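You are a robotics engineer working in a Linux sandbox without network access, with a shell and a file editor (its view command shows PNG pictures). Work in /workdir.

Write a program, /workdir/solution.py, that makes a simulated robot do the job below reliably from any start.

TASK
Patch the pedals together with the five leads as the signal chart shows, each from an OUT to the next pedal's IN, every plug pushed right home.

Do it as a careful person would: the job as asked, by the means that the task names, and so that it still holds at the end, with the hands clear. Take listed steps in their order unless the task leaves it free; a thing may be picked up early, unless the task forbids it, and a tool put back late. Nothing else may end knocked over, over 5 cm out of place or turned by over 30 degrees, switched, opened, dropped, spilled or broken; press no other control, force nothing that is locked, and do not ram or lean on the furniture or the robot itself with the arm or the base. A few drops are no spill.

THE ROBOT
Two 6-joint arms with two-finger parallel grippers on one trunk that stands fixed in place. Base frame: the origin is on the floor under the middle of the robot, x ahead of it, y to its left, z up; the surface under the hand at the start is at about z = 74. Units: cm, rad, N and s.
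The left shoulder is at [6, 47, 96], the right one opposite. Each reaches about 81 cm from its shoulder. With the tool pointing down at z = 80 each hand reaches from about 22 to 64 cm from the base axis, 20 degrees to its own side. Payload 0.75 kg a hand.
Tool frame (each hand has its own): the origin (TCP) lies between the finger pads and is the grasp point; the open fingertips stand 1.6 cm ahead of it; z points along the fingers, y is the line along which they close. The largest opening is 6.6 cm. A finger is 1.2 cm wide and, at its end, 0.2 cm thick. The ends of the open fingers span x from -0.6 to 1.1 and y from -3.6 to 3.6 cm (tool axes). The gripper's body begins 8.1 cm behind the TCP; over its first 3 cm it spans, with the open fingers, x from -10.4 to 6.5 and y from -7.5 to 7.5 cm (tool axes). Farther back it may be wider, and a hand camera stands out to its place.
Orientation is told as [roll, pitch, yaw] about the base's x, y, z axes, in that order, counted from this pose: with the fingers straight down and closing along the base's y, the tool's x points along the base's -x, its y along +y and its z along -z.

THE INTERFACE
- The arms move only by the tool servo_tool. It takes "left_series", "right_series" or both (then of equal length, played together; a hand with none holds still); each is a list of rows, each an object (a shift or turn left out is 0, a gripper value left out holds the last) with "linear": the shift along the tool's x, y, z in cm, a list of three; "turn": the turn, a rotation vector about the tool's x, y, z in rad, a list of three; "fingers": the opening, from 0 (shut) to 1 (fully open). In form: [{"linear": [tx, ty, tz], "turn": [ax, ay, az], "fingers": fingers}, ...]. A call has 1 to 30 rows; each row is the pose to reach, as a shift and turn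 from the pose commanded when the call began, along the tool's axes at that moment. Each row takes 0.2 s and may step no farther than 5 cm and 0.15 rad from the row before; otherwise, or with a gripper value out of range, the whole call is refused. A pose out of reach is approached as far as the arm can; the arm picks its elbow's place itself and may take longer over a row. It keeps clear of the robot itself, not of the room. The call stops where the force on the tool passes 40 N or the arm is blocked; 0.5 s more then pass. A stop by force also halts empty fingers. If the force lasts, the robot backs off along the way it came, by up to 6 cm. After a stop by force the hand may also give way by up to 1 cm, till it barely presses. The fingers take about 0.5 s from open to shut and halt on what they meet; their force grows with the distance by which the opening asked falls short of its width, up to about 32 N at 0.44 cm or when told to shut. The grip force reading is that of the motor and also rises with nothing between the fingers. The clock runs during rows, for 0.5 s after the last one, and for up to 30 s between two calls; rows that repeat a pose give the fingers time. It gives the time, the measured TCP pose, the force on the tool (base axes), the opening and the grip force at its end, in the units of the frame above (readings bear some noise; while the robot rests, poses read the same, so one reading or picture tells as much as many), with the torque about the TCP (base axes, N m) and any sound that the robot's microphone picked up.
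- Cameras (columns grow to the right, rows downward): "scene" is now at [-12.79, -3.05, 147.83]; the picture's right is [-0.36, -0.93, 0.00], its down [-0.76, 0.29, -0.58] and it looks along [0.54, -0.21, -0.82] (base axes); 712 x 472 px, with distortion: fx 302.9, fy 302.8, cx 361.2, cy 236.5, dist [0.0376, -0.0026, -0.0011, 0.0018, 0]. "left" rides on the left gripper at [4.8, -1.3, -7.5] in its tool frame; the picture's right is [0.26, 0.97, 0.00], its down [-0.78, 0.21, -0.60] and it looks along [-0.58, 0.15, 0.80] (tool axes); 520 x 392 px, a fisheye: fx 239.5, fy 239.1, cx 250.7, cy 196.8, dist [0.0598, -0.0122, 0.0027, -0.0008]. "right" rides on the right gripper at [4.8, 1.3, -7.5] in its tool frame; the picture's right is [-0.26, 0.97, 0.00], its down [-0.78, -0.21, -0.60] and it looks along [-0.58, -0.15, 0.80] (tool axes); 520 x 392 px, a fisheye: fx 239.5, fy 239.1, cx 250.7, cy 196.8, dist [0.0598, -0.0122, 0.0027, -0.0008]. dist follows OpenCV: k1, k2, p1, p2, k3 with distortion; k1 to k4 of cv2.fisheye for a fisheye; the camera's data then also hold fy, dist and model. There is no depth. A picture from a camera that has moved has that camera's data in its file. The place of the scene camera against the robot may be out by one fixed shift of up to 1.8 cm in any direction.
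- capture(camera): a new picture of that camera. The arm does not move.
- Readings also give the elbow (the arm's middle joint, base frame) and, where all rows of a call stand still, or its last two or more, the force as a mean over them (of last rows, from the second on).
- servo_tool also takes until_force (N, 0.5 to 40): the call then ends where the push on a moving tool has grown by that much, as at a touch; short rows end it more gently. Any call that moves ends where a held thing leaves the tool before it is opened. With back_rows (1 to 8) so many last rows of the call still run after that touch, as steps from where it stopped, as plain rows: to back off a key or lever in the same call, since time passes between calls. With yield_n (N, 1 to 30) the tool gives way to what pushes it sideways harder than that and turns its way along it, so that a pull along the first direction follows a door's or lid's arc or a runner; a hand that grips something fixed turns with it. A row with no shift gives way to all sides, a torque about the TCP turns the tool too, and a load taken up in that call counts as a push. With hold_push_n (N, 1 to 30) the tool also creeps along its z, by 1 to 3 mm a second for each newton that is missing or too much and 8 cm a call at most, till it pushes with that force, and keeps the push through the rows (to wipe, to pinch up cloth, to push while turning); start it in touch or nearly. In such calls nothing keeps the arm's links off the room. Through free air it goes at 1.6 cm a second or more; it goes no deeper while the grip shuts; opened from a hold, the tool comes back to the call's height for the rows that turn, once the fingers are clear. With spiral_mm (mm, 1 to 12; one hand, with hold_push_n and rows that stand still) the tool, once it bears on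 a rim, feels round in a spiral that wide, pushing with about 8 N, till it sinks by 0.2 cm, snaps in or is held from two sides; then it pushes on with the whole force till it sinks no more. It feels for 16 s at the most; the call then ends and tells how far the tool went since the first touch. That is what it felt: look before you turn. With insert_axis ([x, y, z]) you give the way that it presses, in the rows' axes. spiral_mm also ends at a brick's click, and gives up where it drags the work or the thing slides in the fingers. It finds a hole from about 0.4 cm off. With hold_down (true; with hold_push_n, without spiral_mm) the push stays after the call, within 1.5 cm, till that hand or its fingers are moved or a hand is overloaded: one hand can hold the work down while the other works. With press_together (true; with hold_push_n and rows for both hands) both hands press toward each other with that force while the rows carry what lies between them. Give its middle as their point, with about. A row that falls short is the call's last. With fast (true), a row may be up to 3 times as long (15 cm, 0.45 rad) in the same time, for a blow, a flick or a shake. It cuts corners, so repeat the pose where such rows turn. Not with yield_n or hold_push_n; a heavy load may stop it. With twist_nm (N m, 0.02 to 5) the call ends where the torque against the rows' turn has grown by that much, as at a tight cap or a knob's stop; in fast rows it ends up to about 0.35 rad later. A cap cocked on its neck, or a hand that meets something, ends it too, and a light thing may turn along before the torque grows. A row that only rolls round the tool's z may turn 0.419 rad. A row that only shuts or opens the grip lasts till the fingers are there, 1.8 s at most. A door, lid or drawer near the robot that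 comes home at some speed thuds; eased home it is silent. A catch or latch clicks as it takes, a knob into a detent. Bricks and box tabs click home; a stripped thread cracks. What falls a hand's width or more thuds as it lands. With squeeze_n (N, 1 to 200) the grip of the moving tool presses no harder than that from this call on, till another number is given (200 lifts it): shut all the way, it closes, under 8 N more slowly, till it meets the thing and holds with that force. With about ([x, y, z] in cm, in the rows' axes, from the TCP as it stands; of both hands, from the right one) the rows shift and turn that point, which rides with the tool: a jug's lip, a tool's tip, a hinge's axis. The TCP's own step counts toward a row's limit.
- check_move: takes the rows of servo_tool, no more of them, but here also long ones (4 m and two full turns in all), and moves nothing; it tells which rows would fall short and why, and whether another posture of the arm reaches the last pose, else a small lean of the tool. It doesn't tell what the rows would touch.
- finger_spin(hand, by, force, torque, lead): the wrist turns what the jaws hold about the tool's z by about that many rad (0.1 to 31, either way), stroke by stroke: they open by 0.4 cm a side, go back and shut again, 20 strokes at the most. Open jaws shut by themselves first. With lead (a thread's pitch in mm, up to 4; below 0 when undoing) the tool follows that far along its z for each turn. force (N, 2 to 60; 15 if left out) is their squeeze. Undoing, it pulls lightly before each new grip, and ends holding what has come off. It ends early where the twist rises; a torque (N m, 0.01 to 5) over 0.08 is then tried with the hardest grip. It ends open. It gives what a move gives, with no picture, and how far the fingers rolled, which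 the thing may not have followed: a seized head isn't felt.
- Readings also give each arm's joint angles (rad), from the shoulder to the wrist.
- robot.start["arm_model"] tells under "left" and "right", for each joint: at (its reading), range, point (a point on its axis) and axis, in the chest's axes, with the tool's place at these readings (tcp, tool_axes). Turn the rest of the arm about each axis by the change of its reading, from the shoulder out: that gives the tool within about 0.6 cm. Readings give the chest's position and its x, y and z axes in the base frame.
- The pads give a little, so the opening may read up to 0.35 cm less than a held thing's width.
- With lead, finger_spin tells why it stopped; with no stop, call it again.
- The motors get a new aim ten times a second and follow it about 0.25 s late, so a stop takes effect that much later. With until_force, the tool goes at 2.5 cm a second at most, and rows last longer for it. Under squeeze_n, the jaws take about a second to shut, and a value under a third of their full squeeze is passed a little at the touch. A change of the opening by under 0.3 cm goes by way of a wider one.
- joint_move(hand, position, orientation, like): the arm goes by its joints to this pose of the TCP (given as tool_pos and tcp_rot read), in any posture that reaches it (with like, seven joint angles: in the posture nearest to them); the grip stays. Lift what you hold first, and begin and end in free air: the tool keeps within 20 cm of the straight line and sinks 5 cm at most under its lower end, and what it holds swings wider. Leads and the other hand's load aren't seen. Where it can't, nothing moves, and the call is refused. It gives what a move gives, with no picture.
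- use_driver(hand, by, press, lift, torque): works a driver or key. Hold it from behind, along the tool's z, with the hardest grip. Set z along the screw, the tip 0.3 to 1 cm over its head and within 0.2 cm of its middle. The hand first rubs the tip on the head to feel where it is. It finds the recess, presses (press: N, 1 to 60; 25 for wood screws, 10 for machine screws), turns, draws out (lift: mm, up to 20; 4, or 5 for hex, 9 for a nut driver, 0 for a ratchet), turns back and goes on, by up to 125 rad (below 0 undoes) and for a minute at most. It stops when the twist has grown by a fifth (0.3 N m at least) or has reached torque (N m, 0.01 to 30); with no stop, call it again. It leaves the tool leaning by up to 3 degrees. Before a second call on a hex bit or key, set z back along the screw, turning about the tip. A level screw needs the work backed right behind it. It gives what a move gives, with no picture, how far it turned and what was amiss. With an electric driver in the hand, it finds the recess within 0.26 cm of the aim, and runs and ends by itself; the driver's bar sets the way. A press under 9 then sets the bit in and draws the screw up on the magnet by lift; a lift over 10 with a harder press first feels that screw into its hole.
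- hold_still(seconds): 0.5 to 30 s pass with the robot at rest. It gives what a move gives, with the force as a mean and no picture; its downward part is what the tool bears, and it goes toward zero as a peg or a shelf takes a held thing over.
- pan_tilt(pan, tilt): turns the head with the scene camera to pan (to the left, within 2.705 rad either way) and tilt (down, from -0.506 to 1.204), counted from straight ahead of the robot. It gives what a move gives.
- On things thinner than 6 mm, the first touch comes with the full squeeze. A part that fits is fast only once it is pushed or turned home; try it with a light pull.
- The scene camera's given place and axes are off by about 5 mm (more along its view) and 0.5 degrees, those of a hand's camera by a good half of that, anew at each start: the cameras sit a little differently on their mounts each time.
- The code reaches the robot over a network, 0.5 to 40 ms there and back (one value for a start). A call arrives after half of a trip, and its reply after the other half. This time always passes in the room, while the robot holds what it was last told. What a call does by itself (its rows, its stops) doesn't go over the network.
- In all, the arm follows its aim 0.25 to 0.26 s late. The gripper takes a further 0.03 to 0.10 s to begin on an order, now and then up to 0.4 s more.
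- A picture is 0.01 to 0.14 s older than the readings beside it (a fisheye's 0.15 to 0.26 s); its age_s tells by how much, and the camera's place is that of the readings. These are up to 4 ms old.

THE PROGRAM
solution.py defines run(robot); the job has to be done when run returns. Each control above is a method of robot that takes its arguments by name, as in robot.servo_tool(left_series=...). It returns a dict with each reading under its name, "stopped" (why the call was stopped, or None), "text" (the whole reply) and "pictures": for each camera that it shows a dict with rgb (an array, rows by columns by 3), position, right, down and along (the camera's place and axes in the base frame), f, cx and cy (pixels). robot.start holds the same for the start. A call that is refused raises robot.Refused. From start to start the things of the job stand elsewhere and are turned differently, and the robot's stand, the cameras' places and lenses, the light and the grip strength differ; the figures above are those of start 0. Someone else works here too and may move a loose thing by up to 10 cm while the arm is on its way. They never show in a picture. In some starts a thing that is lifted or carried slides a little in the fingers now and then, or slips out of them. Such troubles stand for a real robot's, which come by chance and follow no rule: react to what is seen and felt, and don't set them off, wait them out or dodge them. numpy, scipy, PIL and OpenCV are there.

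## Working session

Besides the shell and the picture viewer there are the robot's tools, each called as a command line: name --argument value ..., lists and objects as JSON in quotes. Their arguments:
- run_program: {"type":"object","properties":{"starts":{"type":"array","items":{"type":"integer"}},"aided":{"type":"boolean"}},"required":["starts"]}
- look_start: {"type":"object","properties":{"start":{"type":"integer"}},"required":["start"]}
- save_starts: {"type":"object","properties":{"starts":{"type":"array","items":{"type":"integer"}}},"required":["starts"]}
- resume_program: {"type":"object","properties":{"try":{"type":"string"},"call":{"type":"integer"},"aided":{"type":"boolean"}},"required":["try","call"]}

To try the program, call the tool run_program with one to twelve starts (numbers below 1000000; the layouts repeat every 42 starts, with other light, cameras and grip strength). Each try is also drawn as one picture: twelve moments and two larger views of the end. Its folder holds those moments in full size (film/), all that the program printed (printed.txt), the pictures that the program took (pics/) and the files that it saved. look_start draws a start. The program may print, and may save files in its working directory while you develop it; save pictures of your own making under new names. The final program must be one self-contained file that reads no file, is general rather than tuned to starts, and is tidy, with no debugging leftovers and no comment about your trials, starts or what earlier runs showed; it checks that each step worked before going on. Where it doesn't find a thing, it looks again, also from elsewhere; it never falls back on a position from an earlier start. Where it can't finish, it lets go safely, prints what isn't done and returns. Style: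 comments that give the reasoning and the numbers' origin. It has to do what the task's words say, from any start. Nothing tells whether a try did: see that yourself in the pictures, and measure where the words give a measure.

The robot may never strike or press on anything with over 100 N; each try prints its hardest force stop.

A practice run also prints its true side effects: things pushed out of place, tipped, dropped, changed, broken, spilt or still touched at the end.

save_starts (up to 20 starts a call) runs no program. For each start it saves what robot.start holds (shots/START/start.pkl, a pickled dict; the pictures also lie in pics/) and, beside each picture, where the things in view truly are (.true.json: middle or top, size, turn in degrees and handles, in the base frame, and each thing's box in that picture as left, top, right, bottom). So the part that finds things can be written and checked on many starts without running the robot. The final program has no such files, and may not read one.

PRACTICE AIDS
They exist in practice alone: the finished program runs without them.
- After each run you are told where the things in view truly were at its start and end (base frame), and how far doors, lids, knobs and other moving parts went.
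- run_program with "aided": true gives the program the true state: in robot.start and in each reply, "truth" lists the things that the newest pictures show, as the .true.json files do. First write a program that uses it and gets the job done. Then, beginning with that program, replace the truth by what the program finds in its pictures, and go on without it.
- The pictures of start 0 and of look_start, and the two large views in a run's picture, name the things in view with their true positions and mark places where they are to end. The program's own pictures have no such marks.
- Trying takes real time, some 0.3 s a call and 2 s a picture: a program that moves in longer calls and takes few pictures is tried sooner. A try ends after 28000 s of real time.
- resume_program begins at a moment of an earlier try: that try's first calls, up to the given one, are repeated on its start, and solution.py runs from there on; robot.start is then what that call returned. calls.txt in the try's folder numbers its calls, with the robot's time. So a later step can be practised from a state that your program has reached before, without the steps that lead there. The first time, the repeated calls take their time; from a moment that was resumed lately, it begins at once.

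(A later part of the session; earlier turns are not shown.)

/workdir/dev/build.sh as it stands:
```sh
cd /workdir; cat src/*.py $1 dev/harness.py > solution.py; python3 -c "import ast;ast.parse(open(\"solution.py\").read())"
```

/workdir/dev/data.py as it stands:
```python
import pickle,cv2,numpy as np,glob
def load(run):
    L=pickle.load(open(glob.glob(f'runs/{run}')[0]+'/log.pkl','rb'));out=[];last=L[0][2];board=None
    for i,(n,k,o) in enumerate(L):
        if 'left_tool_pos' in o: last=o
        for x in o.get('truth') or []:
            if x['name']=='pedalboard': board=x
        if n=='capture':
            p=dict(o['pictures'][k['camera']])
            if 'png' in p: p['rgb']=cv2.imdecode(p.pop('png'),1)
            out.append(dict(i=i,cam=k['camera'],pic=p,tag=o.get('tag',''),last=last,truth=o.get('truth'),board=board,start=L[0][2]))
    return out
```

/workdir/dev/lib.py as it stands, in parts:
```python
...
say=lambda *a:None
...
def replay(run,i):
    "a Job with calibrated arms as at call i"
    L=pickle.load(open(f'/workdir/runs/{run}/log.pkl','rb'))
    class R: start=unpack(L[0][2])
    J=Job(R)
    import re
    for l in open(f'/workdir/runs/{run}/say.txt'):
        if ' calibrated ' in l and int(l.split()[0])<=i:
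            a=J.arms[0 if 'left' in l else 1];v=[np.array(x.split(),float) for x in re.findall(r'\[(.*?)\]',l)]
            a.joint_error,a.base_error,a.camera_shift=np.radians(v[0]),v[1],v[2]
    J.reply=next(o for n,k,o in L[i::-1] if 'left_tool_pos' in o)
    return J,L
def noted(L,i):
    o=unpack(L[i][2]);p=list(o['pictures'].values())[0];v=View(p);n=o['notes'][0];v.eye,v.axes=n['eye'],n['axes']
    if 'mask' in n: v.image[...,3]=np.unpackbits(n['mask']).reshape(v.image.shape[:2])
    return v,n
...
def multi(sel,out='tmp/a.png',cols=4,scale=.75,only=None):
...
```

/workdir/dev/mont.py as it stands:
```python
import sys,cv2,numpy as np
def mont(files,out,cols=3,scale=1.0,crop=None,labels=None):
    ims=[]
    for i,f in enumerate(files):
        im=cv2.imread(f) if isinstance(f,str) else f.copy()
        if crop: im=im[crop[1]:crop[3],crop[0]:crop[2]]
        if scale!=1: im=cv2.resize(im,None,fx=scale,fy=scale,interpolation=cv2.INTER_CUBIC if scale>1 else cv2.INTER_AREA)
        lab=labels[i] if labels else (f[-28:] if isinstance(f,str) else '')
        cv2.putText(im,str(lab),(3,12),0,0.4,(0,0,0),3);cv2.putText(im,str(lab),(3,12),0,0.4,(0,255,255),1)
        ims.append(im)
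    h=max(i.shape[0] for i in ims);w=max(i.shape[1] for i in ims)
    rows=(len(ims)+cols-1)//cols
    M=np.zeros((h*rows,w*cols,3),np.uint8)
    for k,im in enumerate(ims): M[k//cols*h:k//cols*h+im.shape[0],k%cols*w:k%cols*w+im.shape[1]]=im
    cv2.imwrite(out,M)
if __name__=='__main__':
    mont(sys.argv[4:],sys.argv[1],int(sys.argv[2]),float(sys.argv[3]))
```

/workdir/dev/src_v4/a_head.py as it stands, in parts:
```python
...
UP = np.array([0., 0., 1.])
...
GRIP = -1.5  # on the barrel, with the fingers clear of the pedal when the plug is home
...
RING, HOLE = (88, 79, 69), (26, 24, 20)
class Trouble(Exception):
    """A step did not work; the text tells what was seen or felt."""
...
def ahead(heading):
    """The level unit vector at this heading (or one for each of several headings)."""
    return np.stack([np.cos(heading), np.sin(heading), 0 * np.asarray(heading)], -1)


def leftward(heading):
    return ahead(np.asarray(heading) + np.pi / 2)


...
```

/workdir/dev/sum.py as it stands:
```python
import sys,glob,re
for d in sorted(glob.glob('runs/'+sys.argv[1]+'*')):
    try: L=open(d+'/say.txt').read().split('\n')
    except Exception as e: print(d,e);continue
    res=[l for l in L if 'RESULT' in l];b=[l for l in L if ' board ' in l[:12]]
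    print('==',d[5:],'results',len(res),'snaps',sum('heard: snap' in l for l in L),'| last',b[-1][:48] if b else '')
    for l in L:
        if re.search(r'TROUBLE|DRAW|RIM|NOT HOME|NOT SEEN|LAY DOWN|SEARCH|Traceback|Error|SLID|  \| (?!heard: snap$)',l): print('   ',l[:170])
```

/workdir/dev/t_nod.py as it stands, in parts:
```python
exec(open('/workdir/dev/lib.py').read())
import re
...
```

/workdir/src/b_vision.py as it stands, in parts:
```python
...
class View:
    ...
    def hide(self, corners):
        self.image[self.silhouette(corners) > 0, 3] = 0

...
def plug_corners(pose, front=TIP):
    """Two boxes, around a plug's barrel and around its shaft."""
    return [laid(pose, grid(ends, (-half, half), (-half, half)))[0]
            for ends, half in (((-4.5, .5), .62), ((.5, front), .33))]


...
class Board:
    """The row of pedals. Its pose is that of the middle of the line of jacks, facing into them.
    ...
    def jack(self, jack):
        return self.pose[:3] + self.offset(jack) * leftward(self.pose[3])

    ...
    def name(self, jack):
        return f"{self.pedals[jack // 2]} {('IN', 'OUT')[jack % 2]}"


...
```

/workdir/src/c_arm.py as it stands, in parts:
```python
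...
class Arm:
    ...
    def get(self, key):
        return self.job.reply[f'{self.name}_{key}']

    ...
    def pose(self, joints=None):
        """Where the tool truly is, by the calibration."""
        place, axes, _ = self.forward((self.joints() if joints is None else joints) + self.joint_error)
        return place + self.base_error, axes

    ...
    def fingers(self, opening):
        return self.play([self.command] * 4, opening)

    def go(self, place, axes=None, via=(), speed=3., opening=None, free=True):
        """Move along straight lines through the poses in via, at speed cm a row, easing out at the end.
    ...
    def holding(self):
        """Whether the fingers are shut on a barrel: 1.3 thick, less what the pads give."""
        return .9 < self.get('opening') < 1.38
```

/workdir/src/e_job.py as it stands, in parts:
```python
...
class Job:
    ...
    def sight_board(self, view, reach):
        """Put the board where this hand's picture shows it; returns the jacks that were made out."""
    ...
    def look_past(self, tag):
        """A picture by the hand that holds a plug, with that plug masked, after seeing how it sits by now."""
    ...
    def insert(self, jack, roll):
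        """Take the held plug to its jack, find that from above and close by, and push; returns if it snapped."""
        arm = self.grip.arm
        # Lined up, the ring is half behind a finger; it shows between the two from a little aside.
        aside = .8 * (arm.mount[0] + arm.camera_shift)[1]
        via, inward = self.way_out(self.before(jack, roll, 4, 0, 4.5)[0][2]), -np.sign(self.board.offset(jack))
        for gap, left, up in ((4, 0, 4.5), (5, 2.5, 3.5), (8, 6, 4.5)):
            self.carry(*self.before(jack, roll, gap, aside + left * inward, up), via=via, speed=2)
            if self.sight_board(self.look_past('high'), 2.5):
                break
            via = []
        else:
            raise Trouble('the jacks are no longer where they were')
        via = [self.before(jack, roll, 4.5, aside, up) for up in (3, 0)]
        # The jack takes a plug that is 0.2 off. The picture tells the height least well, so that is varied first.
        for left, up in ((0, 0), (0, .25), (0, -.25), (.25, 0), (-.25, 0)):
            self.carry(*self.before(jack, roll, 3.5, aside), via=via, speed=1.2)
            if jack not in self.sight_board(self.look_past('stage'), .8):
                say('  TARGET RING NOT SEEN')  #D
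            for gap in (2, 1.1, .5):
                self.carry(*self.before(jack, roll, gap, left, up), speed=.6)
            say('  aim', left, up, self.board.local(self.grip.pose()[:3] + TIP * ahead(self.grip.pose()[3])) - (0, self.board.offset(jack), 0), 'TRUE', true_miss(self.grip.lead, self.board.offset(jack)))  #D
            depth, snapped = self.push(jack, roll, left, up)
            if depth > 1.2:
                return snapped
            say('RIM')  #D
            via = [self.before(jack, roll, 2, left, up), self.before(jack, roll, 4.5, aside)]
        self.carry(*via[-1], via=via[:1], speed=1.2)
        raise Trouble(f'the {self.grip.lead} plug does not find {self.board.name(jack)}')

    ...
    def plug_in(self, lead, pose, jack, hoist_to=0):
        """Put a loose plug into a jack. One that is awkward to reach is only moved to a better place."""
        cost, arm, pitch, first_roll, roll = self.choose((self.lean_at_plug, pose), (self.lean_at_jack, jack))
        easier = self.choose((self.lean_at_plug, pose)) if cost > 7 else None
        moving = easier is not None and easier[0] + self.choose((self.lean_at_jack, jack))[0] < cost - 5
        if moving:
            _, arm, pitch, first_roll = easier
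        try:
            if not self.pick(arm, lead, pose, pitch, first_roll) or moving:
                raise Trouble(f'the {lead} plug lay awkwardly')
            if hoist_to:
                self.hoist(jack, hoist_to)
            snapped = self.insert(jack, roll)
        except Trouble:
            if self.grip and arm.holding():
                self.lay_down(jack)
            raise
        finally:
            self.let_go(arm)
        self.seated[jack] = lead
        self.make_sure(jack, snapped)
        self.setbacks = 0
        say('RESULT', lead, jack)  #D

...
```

```bash
cd /workdir && cat > dev/t_alias.py <<'E'
exec(open('/workdir/dev/lib.py').read())
import re,collections
rng=np.random.default_rng(0)
PED=['TUNER','FUZZ','CHORUS','DRIVE','REVERB','ECHO']
out=collections.Counter()
for run in sorted(glob.glob('runs/025_*'))[:int(sys.argv[1])]:
    J,L=replay(run[5:],60)
    res=[(int(l.split()[0]),l.split()[2],int(l.split()[3])) for l in open(run+'/say.txt') if 'RESULT' in l]
    for i,(n,k,o) in enumerate(L):
        if n!='capture' or 'notes' not in o or not o['notes'][0]['tag'].startswith('high'): continue
        v,nt=noted(L,i)
        for c in plug_corners(nt['grip']): v.hide(c)
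        J.seated={j:l for c,l,j in res if c<i};jack=next(j for c,l,j in res if c>i)
        J.board=Board(nt['board'],PED);J.sight_board(v,2.5);true=J.board
        for kind,(dx,dy) in (('pitch',(0,9.2)),('pitch',(0,-9.2)),('io',(0,3.6)),('io',(0,-3.6)),('any',rng.uniform(-7,7,2)),('any',rng.uniform(-7,7,2))):
            J.board=Board(true.pose+np.r_[dx*ahead(true.pose[3])+dy*leftward(true.pose[3]),0],PED)
            found=J.sight_board(v,2.5)
            err=np.linalg.norm(J.board.jack(jack)-true.jack(jack))
            r='none' if not found else 'ok' if err<.5 else 'WRONG'
            out[kind,r]+=1
            if r=='WRONG' and kind!='pitch': print(run[5:],i,jack,kind,round(dx,1),round(dy,1),list(found),round(err,1))
print(sorted(out.items()))
E
time python3 dev/t_alias.py 3
```

```text
025_start265 104 6 any 1.5 3.2 [7] 3.7
025_start265 246 4 io 0 -3.6 [8] 3.4
025_start278 92 2 io 0 -3.6 [6] 3.5
025_start278 225 4 io 0 -3.6 [8] 3.6
[(('any', 'WRONG'), 1), (('any', 'none'), 46), (('any', 'ok'), 15), (('io', 'WRONG'), 3), (('io', 'none'), 33), (('io', 'ok'), 26), (('pitch', 'none'), 62)]
real	1m9.919s
user	1m6.556s
sys	0m1.512s
```

```bash
cd /workdir && cat > dev/t_target.py <<'E'
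import glob,re,collections,pickle,sys
c=collections.Counter()
for run in sorted(sum((glob.glob(f'runs/{r}_*') for r in sys.argv[1:]),[])):
    T=open(run+'/say.txt').read().split('\n')
    L=pickle.load(open(run+'/log.pkl','rb'))
    res=[(int(l.split()[0]),int(l.split()[3])) for l in T if 'RESULT' in l]
    last={}
    for l in T:
        m=re.match(r'(\d+) +rings (\[.*?\]) (\[.*?\])',l)
        if m: last[int(m[1])]=eval(m[2])+eval(m[3])
    for i,(n,k,o) in enumerate(L):
        if n=='capture' and 'notes' in o:
            t=o['notes'][0]['tag'].split()[0]
            if t in('high','stage'):
                j=next((j for k,j in res if k>i),None)
                if j is None: continue
                f=last.get(i,[])
                r='target' if j in f else 'sibling' if j^1 in f else 'other' if f else 'none'
                c[t,r]+=1
                if r!='target': print(run[5:],i,t,j,f)
print(sorted(c.items()))
E
python3 dev/t_target.py 022 024 025
```

```text
022_start134 46 high 3 [6, 7, 8]
022_start134 102 high 6 [8, 9, 10]
022_start134 147 high 7 [2, 4, 5, 3]
022_start134 190 high 10 [6, 7]
022_start134 233 high 4 [8, 9, 6, 7]
022_start134 274 high 1 [5, 4, 6, 7]
022_start134 360 high 11 [6, 7]
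022_start134 425 high 2 [5, 3, 4, 6, 7]
022_start134 466 high 5 [9, 6, 7, 8]
022_start162 49 high 8 [4, 5]
022_start162 91 high 11 [6, 7]
022_start162 138 high 10 [5, 6, 7]
022_start162 181 high 7 [2, 3]
022_start162 226 high 6 [2, 3]
022_start162 316 high 5 [0, 1]
022_start162 362 high 2 [6, 7]
022_start170 55 high 10 [5, 6, 7]
022_start170 171 high 3 [6, 8, 7]
022_start170 214 high 6 [8, 9, 11, 7, 10]
022_start170 257 high 8 [4, 5]
022_start170 301 high 11 [6, 7]
022_start170 346 high 5 [9, 6, 7, 8, 10, 11]
022_start170 391 high 2 [3, 6, 7]
022_start170 434 high 4 [9, 5, 6, 7, 8]
022_start170 477 high 1 [4, 5]
022_start174 49 high 3 [7]
022_start174 94 high 6 [10, 11]
022_start174 150 high 8 [10, 11]
022_start174 197 high 11 [7, 6]
022_start174 274 high 10 [4, 5, 7, 6, 11]
022_start174 365 high 5 [9, 8]
022_start174 409 high 2 [3, 6, 7]
022_start174 453 high 4 [5, 8]
022_start174 496 high 1 [4, 5]
022_start175 85 high 7 [9, 10, 11]
022_start178 45 high 5 [7, 8, 9, 10, 11]
022_start178 86 high 2 [6, 7]
022_start178 129 high 3 [6, 7, 8]
022_start178 170 high 6 [8, 9, 10, 11]
022_start178 239 high 4 [7, 8, 9, 5, 6]
022_start178 281 high 1 [4, 5]
022_start178 326 high 10 [7, 6]
022_start178 408 high 8 [2, 3, 4, 5]
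022_start178 452 high 11 [6, 7]
022_start179 54 high 7 [10, 11]
022_start179 129 high 10 []
022_start179 131 high 10 [4]
022_start179 172 high 8 [11]
022_start179 218 high 11 [6, 7, 10]
022_start179 261 high 2 [6, 7]
022_start179 304 high 5 [9, 8]
022_start179 355 high 3 [6, 7]
022_start179 399 high 6 []
022_start179 401 high 6 [7]
022_start179 444 high 4 [5]
022_start179 488 high 1 [4, 5]
022_start185 55 high 7 [2, 3]
022_start185 99 high 10 [4, 5, 6, 7]
022_start185 148 high 8 [4]
022_start185 189 high 11 [6, 7, 10]
022_start185 234 high 6 [0, 1, 2, 3, 4, 9, 8]
022_start185 280 high 3 [6, 7]
022_start185 371 high 5 [9, 8]
022_start185 373 stage 5 [9]
022_start185 438 high 5 [9, 8]
022_start185 482 high 2 [3, 6, 7]
022_start185 527 high 4 [9, 5, 8]
022_start185 570 high 1 [4, 5]
022_start188 55 high 3 [6, 7, 8]
022_start188 114 high 6 [8, 9, 10, 11]
022_start188 167 high 10 [7, 6]
022_start188 213 high 7 [2, 4, 5, 3]
022_start188 256 high 8 [4, 5]
022_start188 303 high 11 [6, 7]
022_start188 345 high 5 [9, 6, 7, 8, 10, 11]
022_start188 388 high 2 [3]
022_start188 430 high 4 [9, 5, 8]
022_start188 472 high 1 []
022_start188 474 high 1 [6, 7]
022_start201 52 high 2 [4, 5, 6, 7]
022_start201 98 high 5 [0]
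022_start201 145 high 10 []
022_start201 188 high 7 [3, 2]
022_start201 234 high 8 [4]
022_start201 279 high 11 [6, 7, 10]
022_start201 331 high 3 [6, 7]
022_start201 376 high 6 [7]
022_start201 481 high 4 [9, 6, 7, 8]
022_start201 525 high 1 [4, 5]
022_start205 46 high 1 [4, 5, 6]
022_start205 88 high 4 [7, 8, 9]
022_start205 129 high 3 [6, 7, 8]
022_start205 170 high 6 [8, 9, 10, 11]
022_start205 215 high 2 [7, 3, 6]
022_start205 258 high 5 [7, 8, 9, 10, 11, 6]
022_start205 305 high 10 [6]
022_start205 348 high 7 [2, 3, 6]
022_start205 392 high 8 []
022_start205 394 high 8 [2, 3]
022_start205 435 high 11 [6, 7]
022_start67 58 high 4 [7, 8, 9]
022_start67 103 high 1 [5, 4]
022_start67 154 high 3 [6, 7, 8]
022_start67 201 high 6 [2, 3]
022_start67 245 high 8 [5, 4]
022_start67 288 high 11 [7, 6]
022_start67 356 high 10 []
022_start67 390 high 10 [5, 7, 4, 6]
022_start67 452 high 7 [2, 3, 6]
024_start134 46 high 6 [8, 9, 10]
024_start134 88 high 3 [7, 8, 6]
024_start134 132 high 4 [7, 8, 9, 6]
024_start134 173 high 1 [5, 4, 6]
024_start134 216 high 7 [2, 5, 3, 4]
024_start134 264 high 10 [5, 4, 6, 7]
024_start134 353 high 11 [6, 7]
024_start134 486 high 2 [5, 3, 4, 6, 7]
024_start134 529 high 5 [9, 6, 7, 8]
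024_start162 54 high 8 [4]
024_start162 96 high 11 [6, 7]
024_start162 143 high 10 [5, 6, 7]
024_start162 186 high 7 [2, 3]
024_start162 230 high 6 [1, 2]
024_start162 318 high 5 [0, 1]
024_start162 362 high 2 [6, 7]
024_start162 405 high 1 [4, 5]
024_start162 407 stage 1 [4, 5]
024_start162 487 high 1 [4, 5]
024_start175 62 high 7 [9, 10, 11]
024_start175 108 high 10 [6, 7]
024_start175 160 high 3 [6, 8, 7]
024_start175 206 high 6 [11, 7, 10]
024_start175 250 high 8 [4, 5]
024_start175 292 high 11 [6, 7]
024_start175 336 high 2 [5, 3, 6, 7]
024_start175 381 high 5 [9, 8]
024_start175 423 high 4 [9, 5, 8]
024_start175 466 high 1 [4, 5]
024_start210 54 high 1 [4, 5]
024_start210 96 high 4 [8, 9]
024_start210 141 high 3 [6, 7, 8]
024_start210 188 high 6 [2, 1, 3]
024_start210 231 high 8 [5, 3, 4]
024_start210 275 high 11 [7, 6]
024_start210 323 high 2 [7, 3, 6]
024_start210 367 high 5 [9, 4, 8]
024_start210 409 high 7 [2, 3, 6]
024_start210 452 high 10 [6, 7, 11]
024_start213 48 high 2 [6, 7]
024_start213 91 high 5 [9]
024_start213 139 high 3 [6, 7, 8]
024_start213 184 high 6 [10, 11]
024_start213 240 high 11 [7, 8, 6]
024_start213 286 high 8 [10, 11]
024_start213 340 high 10 [4, 7, 5, 6]
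024_start213 384 high 7 [6]
024_start213 427 high 4 [9, 5, 8]
024_start213 471 high 1 [4, 5]
024_start215 49 high 5 [7, 8, 9, 10, 11]
024_start215 92 high 2 [6, 7]
024_start215 137 high 3 [0, 6, 7, 5]
024_start215 179 high 6 [8, 9, 10, 11]
024_start215 223 high 4 [8, 9, 5, 6]
024_start215 266 high 1 [4, 5, 6]
024_start215 311 high 10 [7, 6]
024_start215 353 high 7 [4, 5]
024_start215 441 high 11 [6, 7]
024_start219 46 high 1 [4, 5, 6]
024_start219 87 high 4 [6, 7, 8, 9]
024_start219 150 high 3 [5, 6, 7, 4]
024_start219 197 high 6 [2, 3]
024_start219 241 high 2 [5, 7, 3, 4, 6]
024_start219 298 high 5 [7, 8, 9, 6]
024_start219 348 high 10 [7, 6]
024_start219 391 high 7 [2, 3, 6]
024_start219 435 high 8 [4, 5]
024_start219 478 high 11 [6, 7]
024_start224 49 high 7 [2, 3, 4, 5]
024_start224 92 high 10 [4, 5, 6, 7]
024_start224 146 high 5 [0, 8, 9]
024_start224 190 high 2 [6, 7]
024_start224 238 high 3 [6, 8, 7]
024_start224 299 high 6 [8, 9, 11, 10]
024_start224 343 high 8 [4, 2, 3, 5]
024_start224 407 high 11 [6, 7]
024_start224 452 high 4 [9, 5, 6, 7, 8]
024_start224 495 high 1 [4, 5, 6, 7]
024_start226 55 high 5 [9, 10]
024_start226 100 high 2 [6, 7]
024_start226 147 high 3 [6, 7, 8]
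024_start226 190 high 6 [10, 11]
024_start226 234 high 4 [8, 9, 5]
024_start226 279 high 1 [4, 5, 6]
024_start226 329 high 7 [2, 3, 4, 5]
024_start226 375 high 10 [4, 5]
024_start226 463 high 11 [6, 7, 10]
024_start231 46 high 5 [0, 7, 8, 9]
024_start231 92 high 2 [6, 7, 5]
024_start231 137 high 3 [0, 6, 7, 8, 5]
024_start231 293 high 1 [4, 5, 6]
024_start231 336 high 7 [2, 3, 6]
024_start231 379 high 10 [6, 7]
024_start231 422 high 8 [4, 5]
024_start231 466 high 11 [6, 7]
024_start232 55 high 10 [4, 5, 6, 7]
024_start232 97 high 7 []
024_start232 118 high 7 [2, 3, 4]
024_start232 120 stage 7 []
024_start232 141 high 7 [2, 3, 4]
024_start232 183 high 8 [4, 5]
024_start232 227 high 11 [6, 7]
024_start232 271 high 5 [9, 7, 8]
024_start232 315 high 2 [6, 7]
024_start232 360 high 4 [9, 5, 8]
024_start232 404 high 1 [4, 5]
024_start232 455 high 3 [6, 7]
024_start67 58 high 4 [7, 8, 9]
024_start67 103 high 1 [5, 6, 4]
024_start67 154 high 2 [6, 7]
024_start67 197 high 5 [8, 9]
024_start67 252 high 11 [6, 7]
024_start67 296 high 8 [4, 5]
024_start67 344 high 3 [7]
024_start67 453 high 10 [7, 6, 11]
024_start67 495 high 7 [2, 3, 6]
025_start265 58 high 3 [7]
025_start265 159 high 5 [8, 9]
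025_start265 201 high 2 [7, 3, 6]
025_start265 246 high 4 [8, 9, 5]
025_start265 288 high 1 []
025_start265 290 high 1 [6]
025_start265 337 high 7 [6]
025_start265 381 high 10 [6, 7]
025_start265 485 high 11 [6, 7]
025_start276 51 high 5 [8, 9, 10, 11]
025_start276 92 high 2 [6, 7]
025_start276 138 high 4 [7, 8, 9, 5]
025_start276 181 high 1 [6, 4, 5]
025_start276 223 high 3 [6, 7, 8]
025_start276 270 high 6 [0, 1, 2, 3]
025_start276 313 high 7 [2, 3, 6]
025_start276 356 high 10 [4, 5, 6, 7]
025_start276 398 high 8 [4, 5]
025_start276 440 high 11 [6, 7]
025_start278 46 high 5 [8, 9, 10, 11]
025_start278 92 high 2 [6, 7]
025_start278 136 high 3 [6, 7, 8]
025_start278 181 high 6 [11, 2, 3]
025_start278 225 high 4 [7, 8, 9, 5, 6]
025_start278 270 high 1 [4, 5, 6]
025_start278 317 high 7 [2, 3, 6]
025_start278 378 high 10 [4, 5, 6, 7]
025_start278 421 high 8 [4, 5]
025_start278 464 high 11 [6, 7, 10]
025_start279 47 high 8 [2, 3, 4, 5]
025_start279 88 high 11 [6, 7]
025_start279 129 high 10 [5, 6, 7]
025_start279 171 high 7 [2, 3, 4, 5]
025_start279 217 high 3 [6, 7]
025_start279 302 high 5 [9, 8]
025_start279 344 high 2 [3, 5, 6, 7]
025_start279 386 high 4 [9, 5, 8]
025_start279 428 high 1 [4, 5]
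025_start280 49 high 3 [0, 1, 5, 6, 7, 8]
025_start280 205 high 11 [7, 6]
025_start280 253 high 10 [4, 5, 7, 6]
025_start280 294 high 7 [2, 4, 5, 3, 6]
025_start280 340 high 5 [0, 9, 6, 7, 8]
025_start280 399 high 2 []
025_start280 420 high 2 [4, 3, 5, 6, 7]
025_start280 511 high 1 [4, 5]
025_start281 46 high 3 [6, 7]
025_start281 89 high 6 [8, 9, 10, 11]
025_start281 133 high 10 [6]
025_start281 177 high 7 [2, 4, 5, 3]
025_start281 223 high 8 [2, 4, 5, 3, 6, 7]
025_start281 264 high 11 [6, 7]
025_start281 307 high 5 [9, 6, 7, 8]
025_start281 350 high 2 [3, 5, 6, 7]
025_start281 391 high 4 [9, 6, 7, 8]
025_start281 433 high 1 [4, 5]
025_start282 49 high 8 [4, 5]
025_start282 91 high 11 [6, 7, 9, 8]
025_start282 136 high 10 [4, 5, 6, 7, 8]
025_start282 179 high 7 [2, 3, 4]
025_start282 234 high 3 [6, 7]
025_start282 281 high 6 [2, 3]
025_start282 328 high 5 [9, 6, 7, 8, 10, 11]
025_start282 373 high 2 [3, 6, 7]
025_start282 417 high 4 [9, 5, 6, 7, 8]
025_start282 460 high 1 [4, 5, 6, 7]
025_start284 54 high 5 [8, 9]
025_start284 97 high 2 [4, 6, 7, 5]
025_start284 143 high 3 [0, 6, 7, 8, 5]
025_start284 187 high 6 [8, 9, 10, 11]
025_start284 236 high 4 [0, 1, 7, 8, 9, 6]
025_start284 279 high 1 [4, 5, 6]
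025_start284 325 high 7 [2, 3, 4, 5, 6]
025_start284 367 high 10 [6, 7]
025_start284 409 high 8 [6, 7]
025_start284 452 high 11 [6, 7]
025_start286 46 high 2 [6, 7]
025_start286 88 high 5 [0, 9]
025_start286 130 high 3 [7, 8]
025_start286 173 high 6 [8, 9, 10, 11]
025_start286 218 high 4 [8, 9, 5]
025_start286 260 high 1 [4, 5, 6]
025_start286 309 high 7 [2, 3, 4, 5]
025_start286 353 high 10 [6, 7]
025_start286 395 high 8 [4, 5, 6, 7]
025_start286 437 high 11 [6, 7, 10]
025_start287 47 high 3 [6, 7]
025_start287 93 high 6 [0, 8, 9, 10, 11]
025_start287 137 high 10 [4, 5, 7, 6]
025_start287 192 high 7 [2, 4, 5, 3]
025_start287 281 high 11 [6, 7, 10]
025_start287 323 high 2 [3, 6, 7]
025_start287 366 high 5 [9, 6, 7, 8, 10, 11]
025_start287 454 high 1 [4, 5]
025_start290 45 high 5 [7, 8, 9, 10, 11]
025_start290 89 high 2 [6, 7]
025_start290 134 high 3 [0, 6, 7, 8]
025_start290 177 high 6 [8, 9, 10, 11]
025_start290 222 high 4 [0, 1, 7, 8, 9, 6]
025_start290 264 high 1 [4, 5]
025_start290 310 high 10 [7, 6]
025_start290 355 high 7 [2, 3, 4, 5]
025_start290 399 high 8 [2, 3, 4, 5]
025_start290 442 high 11 [6, 7]
025_start293 91 high 3 [7, 8, 6]
025_start293 134 high 10 [4, 5, 7, 6]
025_start293 176 high 7 [2, 11, 3, 6, 10]
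025_start293 222 high 5 [8, 9]
025_start293 262 high 2 [3, 6, 7]
025_start293 305 high 8 [4, 2, 3, 5, 6, 7]
025_start293 349 high 11 [6, 7]
025_start293 392 high 4 [9, 5, 8]
025_start293 435 high 1 [4, 5]
[(('high', 'none'), 9), (('high', 'other'), 262), (('high', 'sibling'), 64), (('high', 'target'), 24), (('stage', 'none'), 1), (('stage', 'other'), 2), (('stage', 'target'), 363)]
```

```bash
cd /workdir && for x in "022_start185 369 400" "024_start162 403 450" "024_start232 95 135"; do set -- $x; echo == $1; awk -v a=$2 -v b=$3 '$1>=a && $1<=b' runs/$1/say.txt | grep -v " to \[" | cut -c1-170 | head -32; done; python3 - <<'E'
exec(open('/workdir/dev/lib.py').read())
multi([('022_start185',[371,373]),('024_start162',[405,407]),('024_start232',[97,118,120]),('024_start232',[141,143])],cols=3,scale=.9)
E
```

```text
== 022_start185
371   in hand -0.35 nod -0.02 score 0.42 SLID
371   rings [9] [8] moved [ 0.09 -0.    0.   -0.  ]
373   in hand 0.03 nod -0.01 score 0.44 
373   rings [9] [] moved [ 0.05 -0.08  0.    0.  ]
373   TARGET RING NOT SEEN
376   aim 0 0 [-0.5   0.1  -0.08] TRUE d -0.91 l 0.23 v -2.56 yaw 0 tilt 145
377   push 0 depth -0.16 off [-0.04 -0.02] rot [ 0.3  0.3 -0. ] [-10.  13.   3.] TRUE d -0.52 l 0.11 v -2.46 yaw 0 tilt 145
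378   push 0 depth 0.17 off [-0.01 -0.02] rot [0.3 0.3 0. ] [-10.  14.   3.] TRUE d -0.22 l 0.09 v -2.46 yaw 0 tilt 145
379   push 0 depth 0.53 off [ 0.06 -0.05] rot [ 0.3  0.3 -0. ] [-10.  14.   3.] TRUE d 0.18 l 0.16 v -2.46 yaw 0 tilt 145
380   push 0 depth 0.81 off [ 0.06 -0.04] rot [ 0.3  0.3 -0. ] [-9. 15.  3.] TRUE d 0.38 l 0.14 v -2.46 yaw 0 tilt 145
381   push 0 depth 1.26 off [-0.04 -0.07] rot [ 0.1  0.  -0. ] [-6. 10.  4.] TRUE d 0.88 l 0.11 v -2.56 yaw 0 tilt 145
382   push 0 depth 1.77 off [-0.04 -0.06] rot [-0.1 -0.1 -0.2] [-9. 14.  3.] TRUE d 1.38 l 0.07 v -2.56 yaw 0 tilt 145
383   push 0 depth 2.16 off [ 0.01 -0.06] rot [-0.1 -0.1 -0.2] [-11.  15.   2.] TRUE d 1.79 l 0.08 v -2.56 yaw -1 tilt 145
384   push 0 depth 2.21 off [-0.21  0.01] rot [-0.1  0.1 -0.3] [-14.  16.   5.] TRUE d 1.86 l -0.22 v -2.46 yaw -1 tilt 145
385   push 2 depth 2.24 off [-0.24  0.03] rot [-0.2  0.2 -0.3] [-10.   7.   5.] TRUE d 1.86 l -0.22 v -2.46 yaw -1 tilt 145
386   push 4 depth 2.28 off [-0.29  0.05] rot [-0.2  0.2 -0.6] [-16.  13.   5.] TRUE d 1.86 l -0.22 v -2.36 yaw -1 tilt 145
387   push 6 depth 2.52 off [-0.27  0.11] rot [-0.2  0.  -0.6] [-16.  11.   4.] TRUE d 2.06 l -0.24 v -2.48 yaw -1 tilt 147
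388   push 6 depth 2.78 off [-0.28  0.22] rot [-0.4 -0.1 -0.6] [-18.  14.   5.] TRUE d 2.26 l -0.25 v -2.47 yaw -1 tilt 150
389   push 6 depth 3.02 off [-0.33  0.21] rot [-0.5  0.  -0.5] [-19.  15.   6.] TRUE d 2.46 l -0.20 v -2.65 yaw 0 tilt 153
390   push 6 depth 3.11 off [-0.35  0.23] rot [-0.5  0.  -0.7] [-20.  14.   5.] TRUE d 2.46 l -0.26 v -2.61 yaw -1 tilt 154
391   push 8 depth 3.28 off [-0.36  0.25] rot [-0.4  0.  -0.4] [-21.  14.   4.] TRUE d 2.56 l -0.27 v -2.73 yaw -1 tilt 156
392   push 8 depth 3.47 off [-0.37  0.29] rot [-0.4 -0.1 -0.5] [-21.  13.   4.] TRUE d 2.66 l -0.28 v -2.91 yaw -1 tilt 159
396   rings [4] [5, 6, 7] moved [-0.14  0.13  0.   -0.  ]
396   seat 5 [-0.05 -0.08 -0.01  0.  ] 0.77 TRUE d 2.20 l 0.90 v -2.27 yaw 13 tilt 150
396 NOT HOME blue 5 2.95
399   held 1.22 [ 0.22 -0.1   0.02  0.  ] 0.55 [(42.8, 1.4, 79.9, 197.0, 149), (31.8, 15.4, 74.6, 218.0, 90)]
400   push 0 depth 3.18 off [-0.25 -0.01] rot [-0.   0.1 -0.6] [-13.  14.   4.] TRUE d 2.20 l 0.90 v -2.30 yaw 13 tilt 149
== 024_start162
403   held 1.18 [0.03 0.04 0.01 0.  ] 0.77 [(24.5, 18.4, 74.6, 20.0, 90), (26.2, 13.7, 74.7, 18.0, 91)]
405   in hand 0.00 nod -0.03 score 0.74 
405   rings [4] [5] moved [ 0.02 -0.41  0.    0.  ]
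407   in hand 0.00 nod -0.01 score 0.79 
407   rings [4] [5] moved [ 0.11  0.07  0.   -0.  ]
410   aim 0 0 [-0.57 -0.04 -0.11] TRUE d -0.41 l -0.01 v -0.20 yaw 1 tilt 90
411   push 0 depth -0.21 off [-0.02  0.01] rot [0.1 0.  0.1] [-12.  13.   2.] TRUE d -0.11 l 0.09 v -0.10 yaw 1 tilt 90
412   push 0 depth 0.03 off [ 0.02 -0.1 ] rot [0.2 0.1 0.2] [-13.  13.   3.] TRUE d 0.19 l 0.10 v -0.10 yaw 1 tilt 90
413   push 0 depth 0.29 off [-0.1   0.02] rot [0.1 0.2 0.1] [-13.  13.   3.] TRUE d 0.39 l 0.00 v 0.00 yaw 1 tilt 90
414   push 0 depth 0.55 off [-0.09  0.01] rot [-0.   0.2  0.2] [-12.  12.   4.] TRUE d 0.59 l 0.01 v 0.00 yaw 1 tilt 90
415   push 0 depth 0.73 off [-0.06  0.03] rot [-0.   0.2  0.2] [-13.  13.   4.] TRUE d 0.89 l 0.01 v 0.00 yaw 1 tilt 90
416   push 0 depth 0.92 off [-0.08  0.06] rot [ 0.1  0.2 -0.1] [-14.  13.   4.] TRUE d 0.99 l -0.05 v 0.00 yaw 0 tilt 90
417   push 0 depth 1.07 off [-0.1   0.04] rot [ 0.2  0.4 -0.2] [-18.  16.   5.] TRUE d 1.19 l 0.02 v 0.00 yaw 1 tilt 90
418   push 2 depth 1.12 off [-0.1   0.04] rot [ 0.2  0.4 -0.2] [-12.  10.   5.] TRUE d 1.19 l -0.04 v 0.00 yaw 0 tilt 90
419   push 4 depth 1.63 off [-0.08 -0.  ] rot [ 0.1 -0.4 -0. ] [-19.  14.   2.] TRUE d 1.69 l -0.04 v -0.06 yaw 0 tilt 91
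420   push 4 depth 1.69 off [-0.14  0.02] rot [0.3 0.3 0.3] [-19.  12.   6.] TRUE d 1.79 l 0.03 v 0.00 yaw 1 tilt 90
421   push 6 depth 1.71 off [-0.16  0.04] rot [0.4 0.7 0.6] [-15.   8.   7.] TRUE d 1.79 l -0.07 v 0.00 yaw 1 tilt 90
422   push 8 depth 1.73 off [-0.18  0.04] rot [0.4 0.7 0.8] [-27.  18.   8.] TRUE d 1.79 l -0.01 v 0.00 yaw 2 tilt 90
423   push 10 depth 1.75 off [-0.19  0.03] rot [0.3 0.7 0.9] [-25.  13.   8.] TRUE d 1.79 l -0.01 v 0.00 yaw 2 tilt 90
424      | stopped in row 4 (left hand): the force on the tool passed its limit at 40 N (the readings are from after the stop); the commanded pose is now the measured one
424   push 12 depth 1.93 off [-0.16  0.07] rot [0.5 0.6 1.2] [-2.  3.  2.] TRUE d 1.89 l -0.01 v 0.00 yaw 2 tilt 90
425      | stopped in row 4 (left hand): the force on the tool passed its limit at 40 N (the readings are from after the stop); the commanded pose is now the measured one
425   push 12 depth 2.03 off [-0.17  0.08] rot [0.5 0.7 1.2] [ 1. -2.  4.] TRUE d 1.89 l 0.09 v 0.00 yaw 2 tilt 90
426   push 14 depth 2.19 off [-0.22  0.06] rot [0.2 0.4 1.2] [-32.  16.  13.] TRUE d 1.87 l 0.02 v 0.00 yaw 3 tilt 90
427      | stopped in row 4 (left hand): the force on the tool passed its limit at 40 N (the readings are from after the stop); the commanded pose is now the measured one
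427   push 14 depth 2.36 off [-0.17  0.1 ] rot [0.  0.3 1.2] [-7.  7.  2.] TRUE d 1.87 l 0.02 v 0.06 yaw 3 tilt 89
428      | stopped in row 4 (left hand): the force on the tool passed its limit at 40 N (the readings are from after the stop); the commanded pose is now the measured one
428   push 14 depth 2.44 off [-0.19  0.09] rot [0.3 0.5 1.3] [ 1. -0.  4.] TRUE d 1.87 l 0.02 v 0.06 yaw 3 tilt 89
429      | stopped in row 4 (left hand): the force on the tool passed its limit at 40 N (the readings are from after the stop); the commanded pose is now the measured one
429   push 16 depth 2.59 off [-0.2   0.11] rot [0.3 0.5 1.3] [ 2. -2.  3.] TRUE d 1.87 l 0.02 v 0.06 yaw 3 tilt 89
430      | stopped in row 4 (left hand): the force on the tool passed its limit at 40 N (the readings are from after the stop); the commanded pose is now the measured one
430   push 18 depth 3.06 off [-0.2   0.08] rot [ 0.1 -0.3  1.1] [ 12. -12.   2.] TRUE d 2.08 l -0.03 v 0.00 yaw 2 tilt 90
== 024_start232
95   held 1.17 [ 0.65 -0.26  0.06  0.  ] 0.53 [(28.2, -6.5, 74.9, 77.0, 82), (49.9, -20.3, 78.6, 2.0, 91)]
97   in hand -0.35 nod -0.29 score 0.48 SLID
97 LAY DOWN white [43.23 -9.46 74.65  0.59]
100 TROUBLE the white plug has slid in the fingers
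102 board 0.95 [ 0.02 -0.01  0.    0.  ] [(55.5, 1.1, 78.5, 3.0, 0)]
102   seen blue [41.01  2.1  74.65  0.33] 0.99
102   seen blue [41.63 -4.7  74.65  0.25] 0.98
102   seen green [ 32.44 -17.97  74.65   0.35] 0.91
102   seen red [43.76 34.13 74.65  0.05] 0.91
102   seen red [43.73 39.38 74.65  0.04] 0.91
102   seen yellow [42.26 12.85 74.65  0.03] 0.88
102   seen green [ 34.38 -22.85  74.65   0.35] 0.87
102   seen yellow [42.15 18.17 74.65  0.04] 0.81
102   seen white [42.78 -9.88 74.65  0.62] 0.77
102 choose [(0.9, 'right', array([18.,  0., 10.]))]
104   hover [42.63 -9.55 74.65  0.58] 0.79
108   low [42.75 -9.53 74.65  0.59] 0.74 grip -1.5 2.5 0.0
114   touch 0.04 usual 0.06
116   held 1.22 [ 0.12 -0.14 -0.    0.  ] 0.67 [(41.3, -11.2, 74.7, 33.0, 86), (49.9, -20.3, 78.6, 2.0, 91)]
118   in hand -0.10 nod -0.07 score 0.53 SLID
118   rings [2, 3, 4] [] moved [-0.09 -0.06  0.   -0.  ]
120   in hand 1.78 nod -0.41 score 0.60 SLID
120 LAY DOWN white [43.12 -9.44 74.65  0.6 ]
123 TROUBLE the white plug has slid in the fingers
125 board 0.95 [ 0.02 -0.01  0.   -0.  ] [(55.5, 1.1, 78.5, 3.0, 0)]
125   seen blue [40.98  2.08 74.65  0.33] 0.99
125   seen blue [41.63 -4.7  74.65  0.25] 0.98
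125   seen red [43.76 34.14 74.65  0.05] 0.91
125   seen red [43.74 39.39 74.65  0.04] 0.91
125   seen green [ 32.41 -18.02  74.65   0.34] 0.9
125   seen white [43.11 -9.62 74.65  0.62] 0.89
125   seen yellow [42.24 12.86 74.65  0.03] 0.88
```

```bash
cd /workdir && cp -r src dev/src_v5 && python3 - <<'E'
p='src/e_job.py';s=open(p).read()
s=s.replace("""            if jack not in self.sight_board(self.look_past('stage'), .8):
                say('  TARGET RING NOT SEEN')  #D
""","""            # If a hanging cable keeps hiding the ring, its neighbours have to do.
            if jack not in self.sight_board(self.look_past('stage'), .8) and self.setbacks < 2:
                raise Trouble(f'{self.board.name(jack)} does not show ahead of the {self.grip.lead} plug')
""")
s=s.replace("""        except Trouble:
            if self.grip and arm.holding():""","""        except (Trouble, self.robot.Refused):
            if self.grip and arm.holding():""")
open(p,'w').write(s)
E
cat > dev/faults.py <<'E'

# fault injection, for practice only
_rng=[];_carry=Job.carry;_plug_in=Job.plug_in;_state={}
def _faulty_plug_in(self,lead,pose,jack,hoist_to=0):
    if not _rng:
        _rng.append(np.random.default_rng(int(abs(self.robot.start['left_tool_pos'][0]*1e4+self.robot.start['right_tool_pos'][1]*1e2+self.robot.start['left_tool_pos'][1]*1e6))))
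        _state['todo']=dict(zip(_rng[0].permutation(10)[:4].tolist(),['drop','drop','slide','moved']))
    r=_rng[0];kind=_state['todo'].pop(len(self.seated),None)
    _state.update(kind=kind,at=int(r.choice([0,0,1,1,2,4])),n=0)
    if kind=='moved':
        a=r.uniform(0,7);d=r.uniform(2,9)*ahead(a);d[0]=max(d[0],22-pose[0]);d[0]=min(d[0],44-pose[0])
        pose=pose+np.r_[d,0];say('FAULT moved',d)
    return _plug_in(self,lead,pose,jack,hoist_to)
def _faulty_carry(self,*move,**options):
    r=_rng[0];arm=self.grip.arm
    if _state['kind'] in('drop','slide') and _state['n']==_state['at']:
        kind,_state['kind']=_state['kind'],None
        if kind=='drop':
            if _state['at']==0 and options.get('via'):
                via=options['via'];arm.go(*via[-1],via=via[:-1],speed=2);options['via']=[]
            say('FAULT drop at',_state['at'],self.grip.pose())
            arm.fingers(2.5);arm.fingers(0)
        else:
            g=self.grip;s=r.uniform(.3,1)*r.choice([-1,1]);nod=r.uniform(-.15,.15)
            say('FAULT slide at',_state['at'],round(s,2),round(nod,2))
            tilt=nod*UP@arm.pose()[1];g.middle=g.middle+s*g.axis-GRIP*tilt;g.axis=(g.axis+tilt)/np.hypot(1,nod)
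    _state['n']+=1
    return _carry(self,*move,**options)
Job.plug_in=_faulty_plug_in;Job.carry=_faulty_carry
E
sed -i 's/TROUBLE|DRAW/FAULT|TROUBLE|DRAW/' dev/sum.py && sh dev/build.sh dev/faults.py
```

```text
(no output)
```

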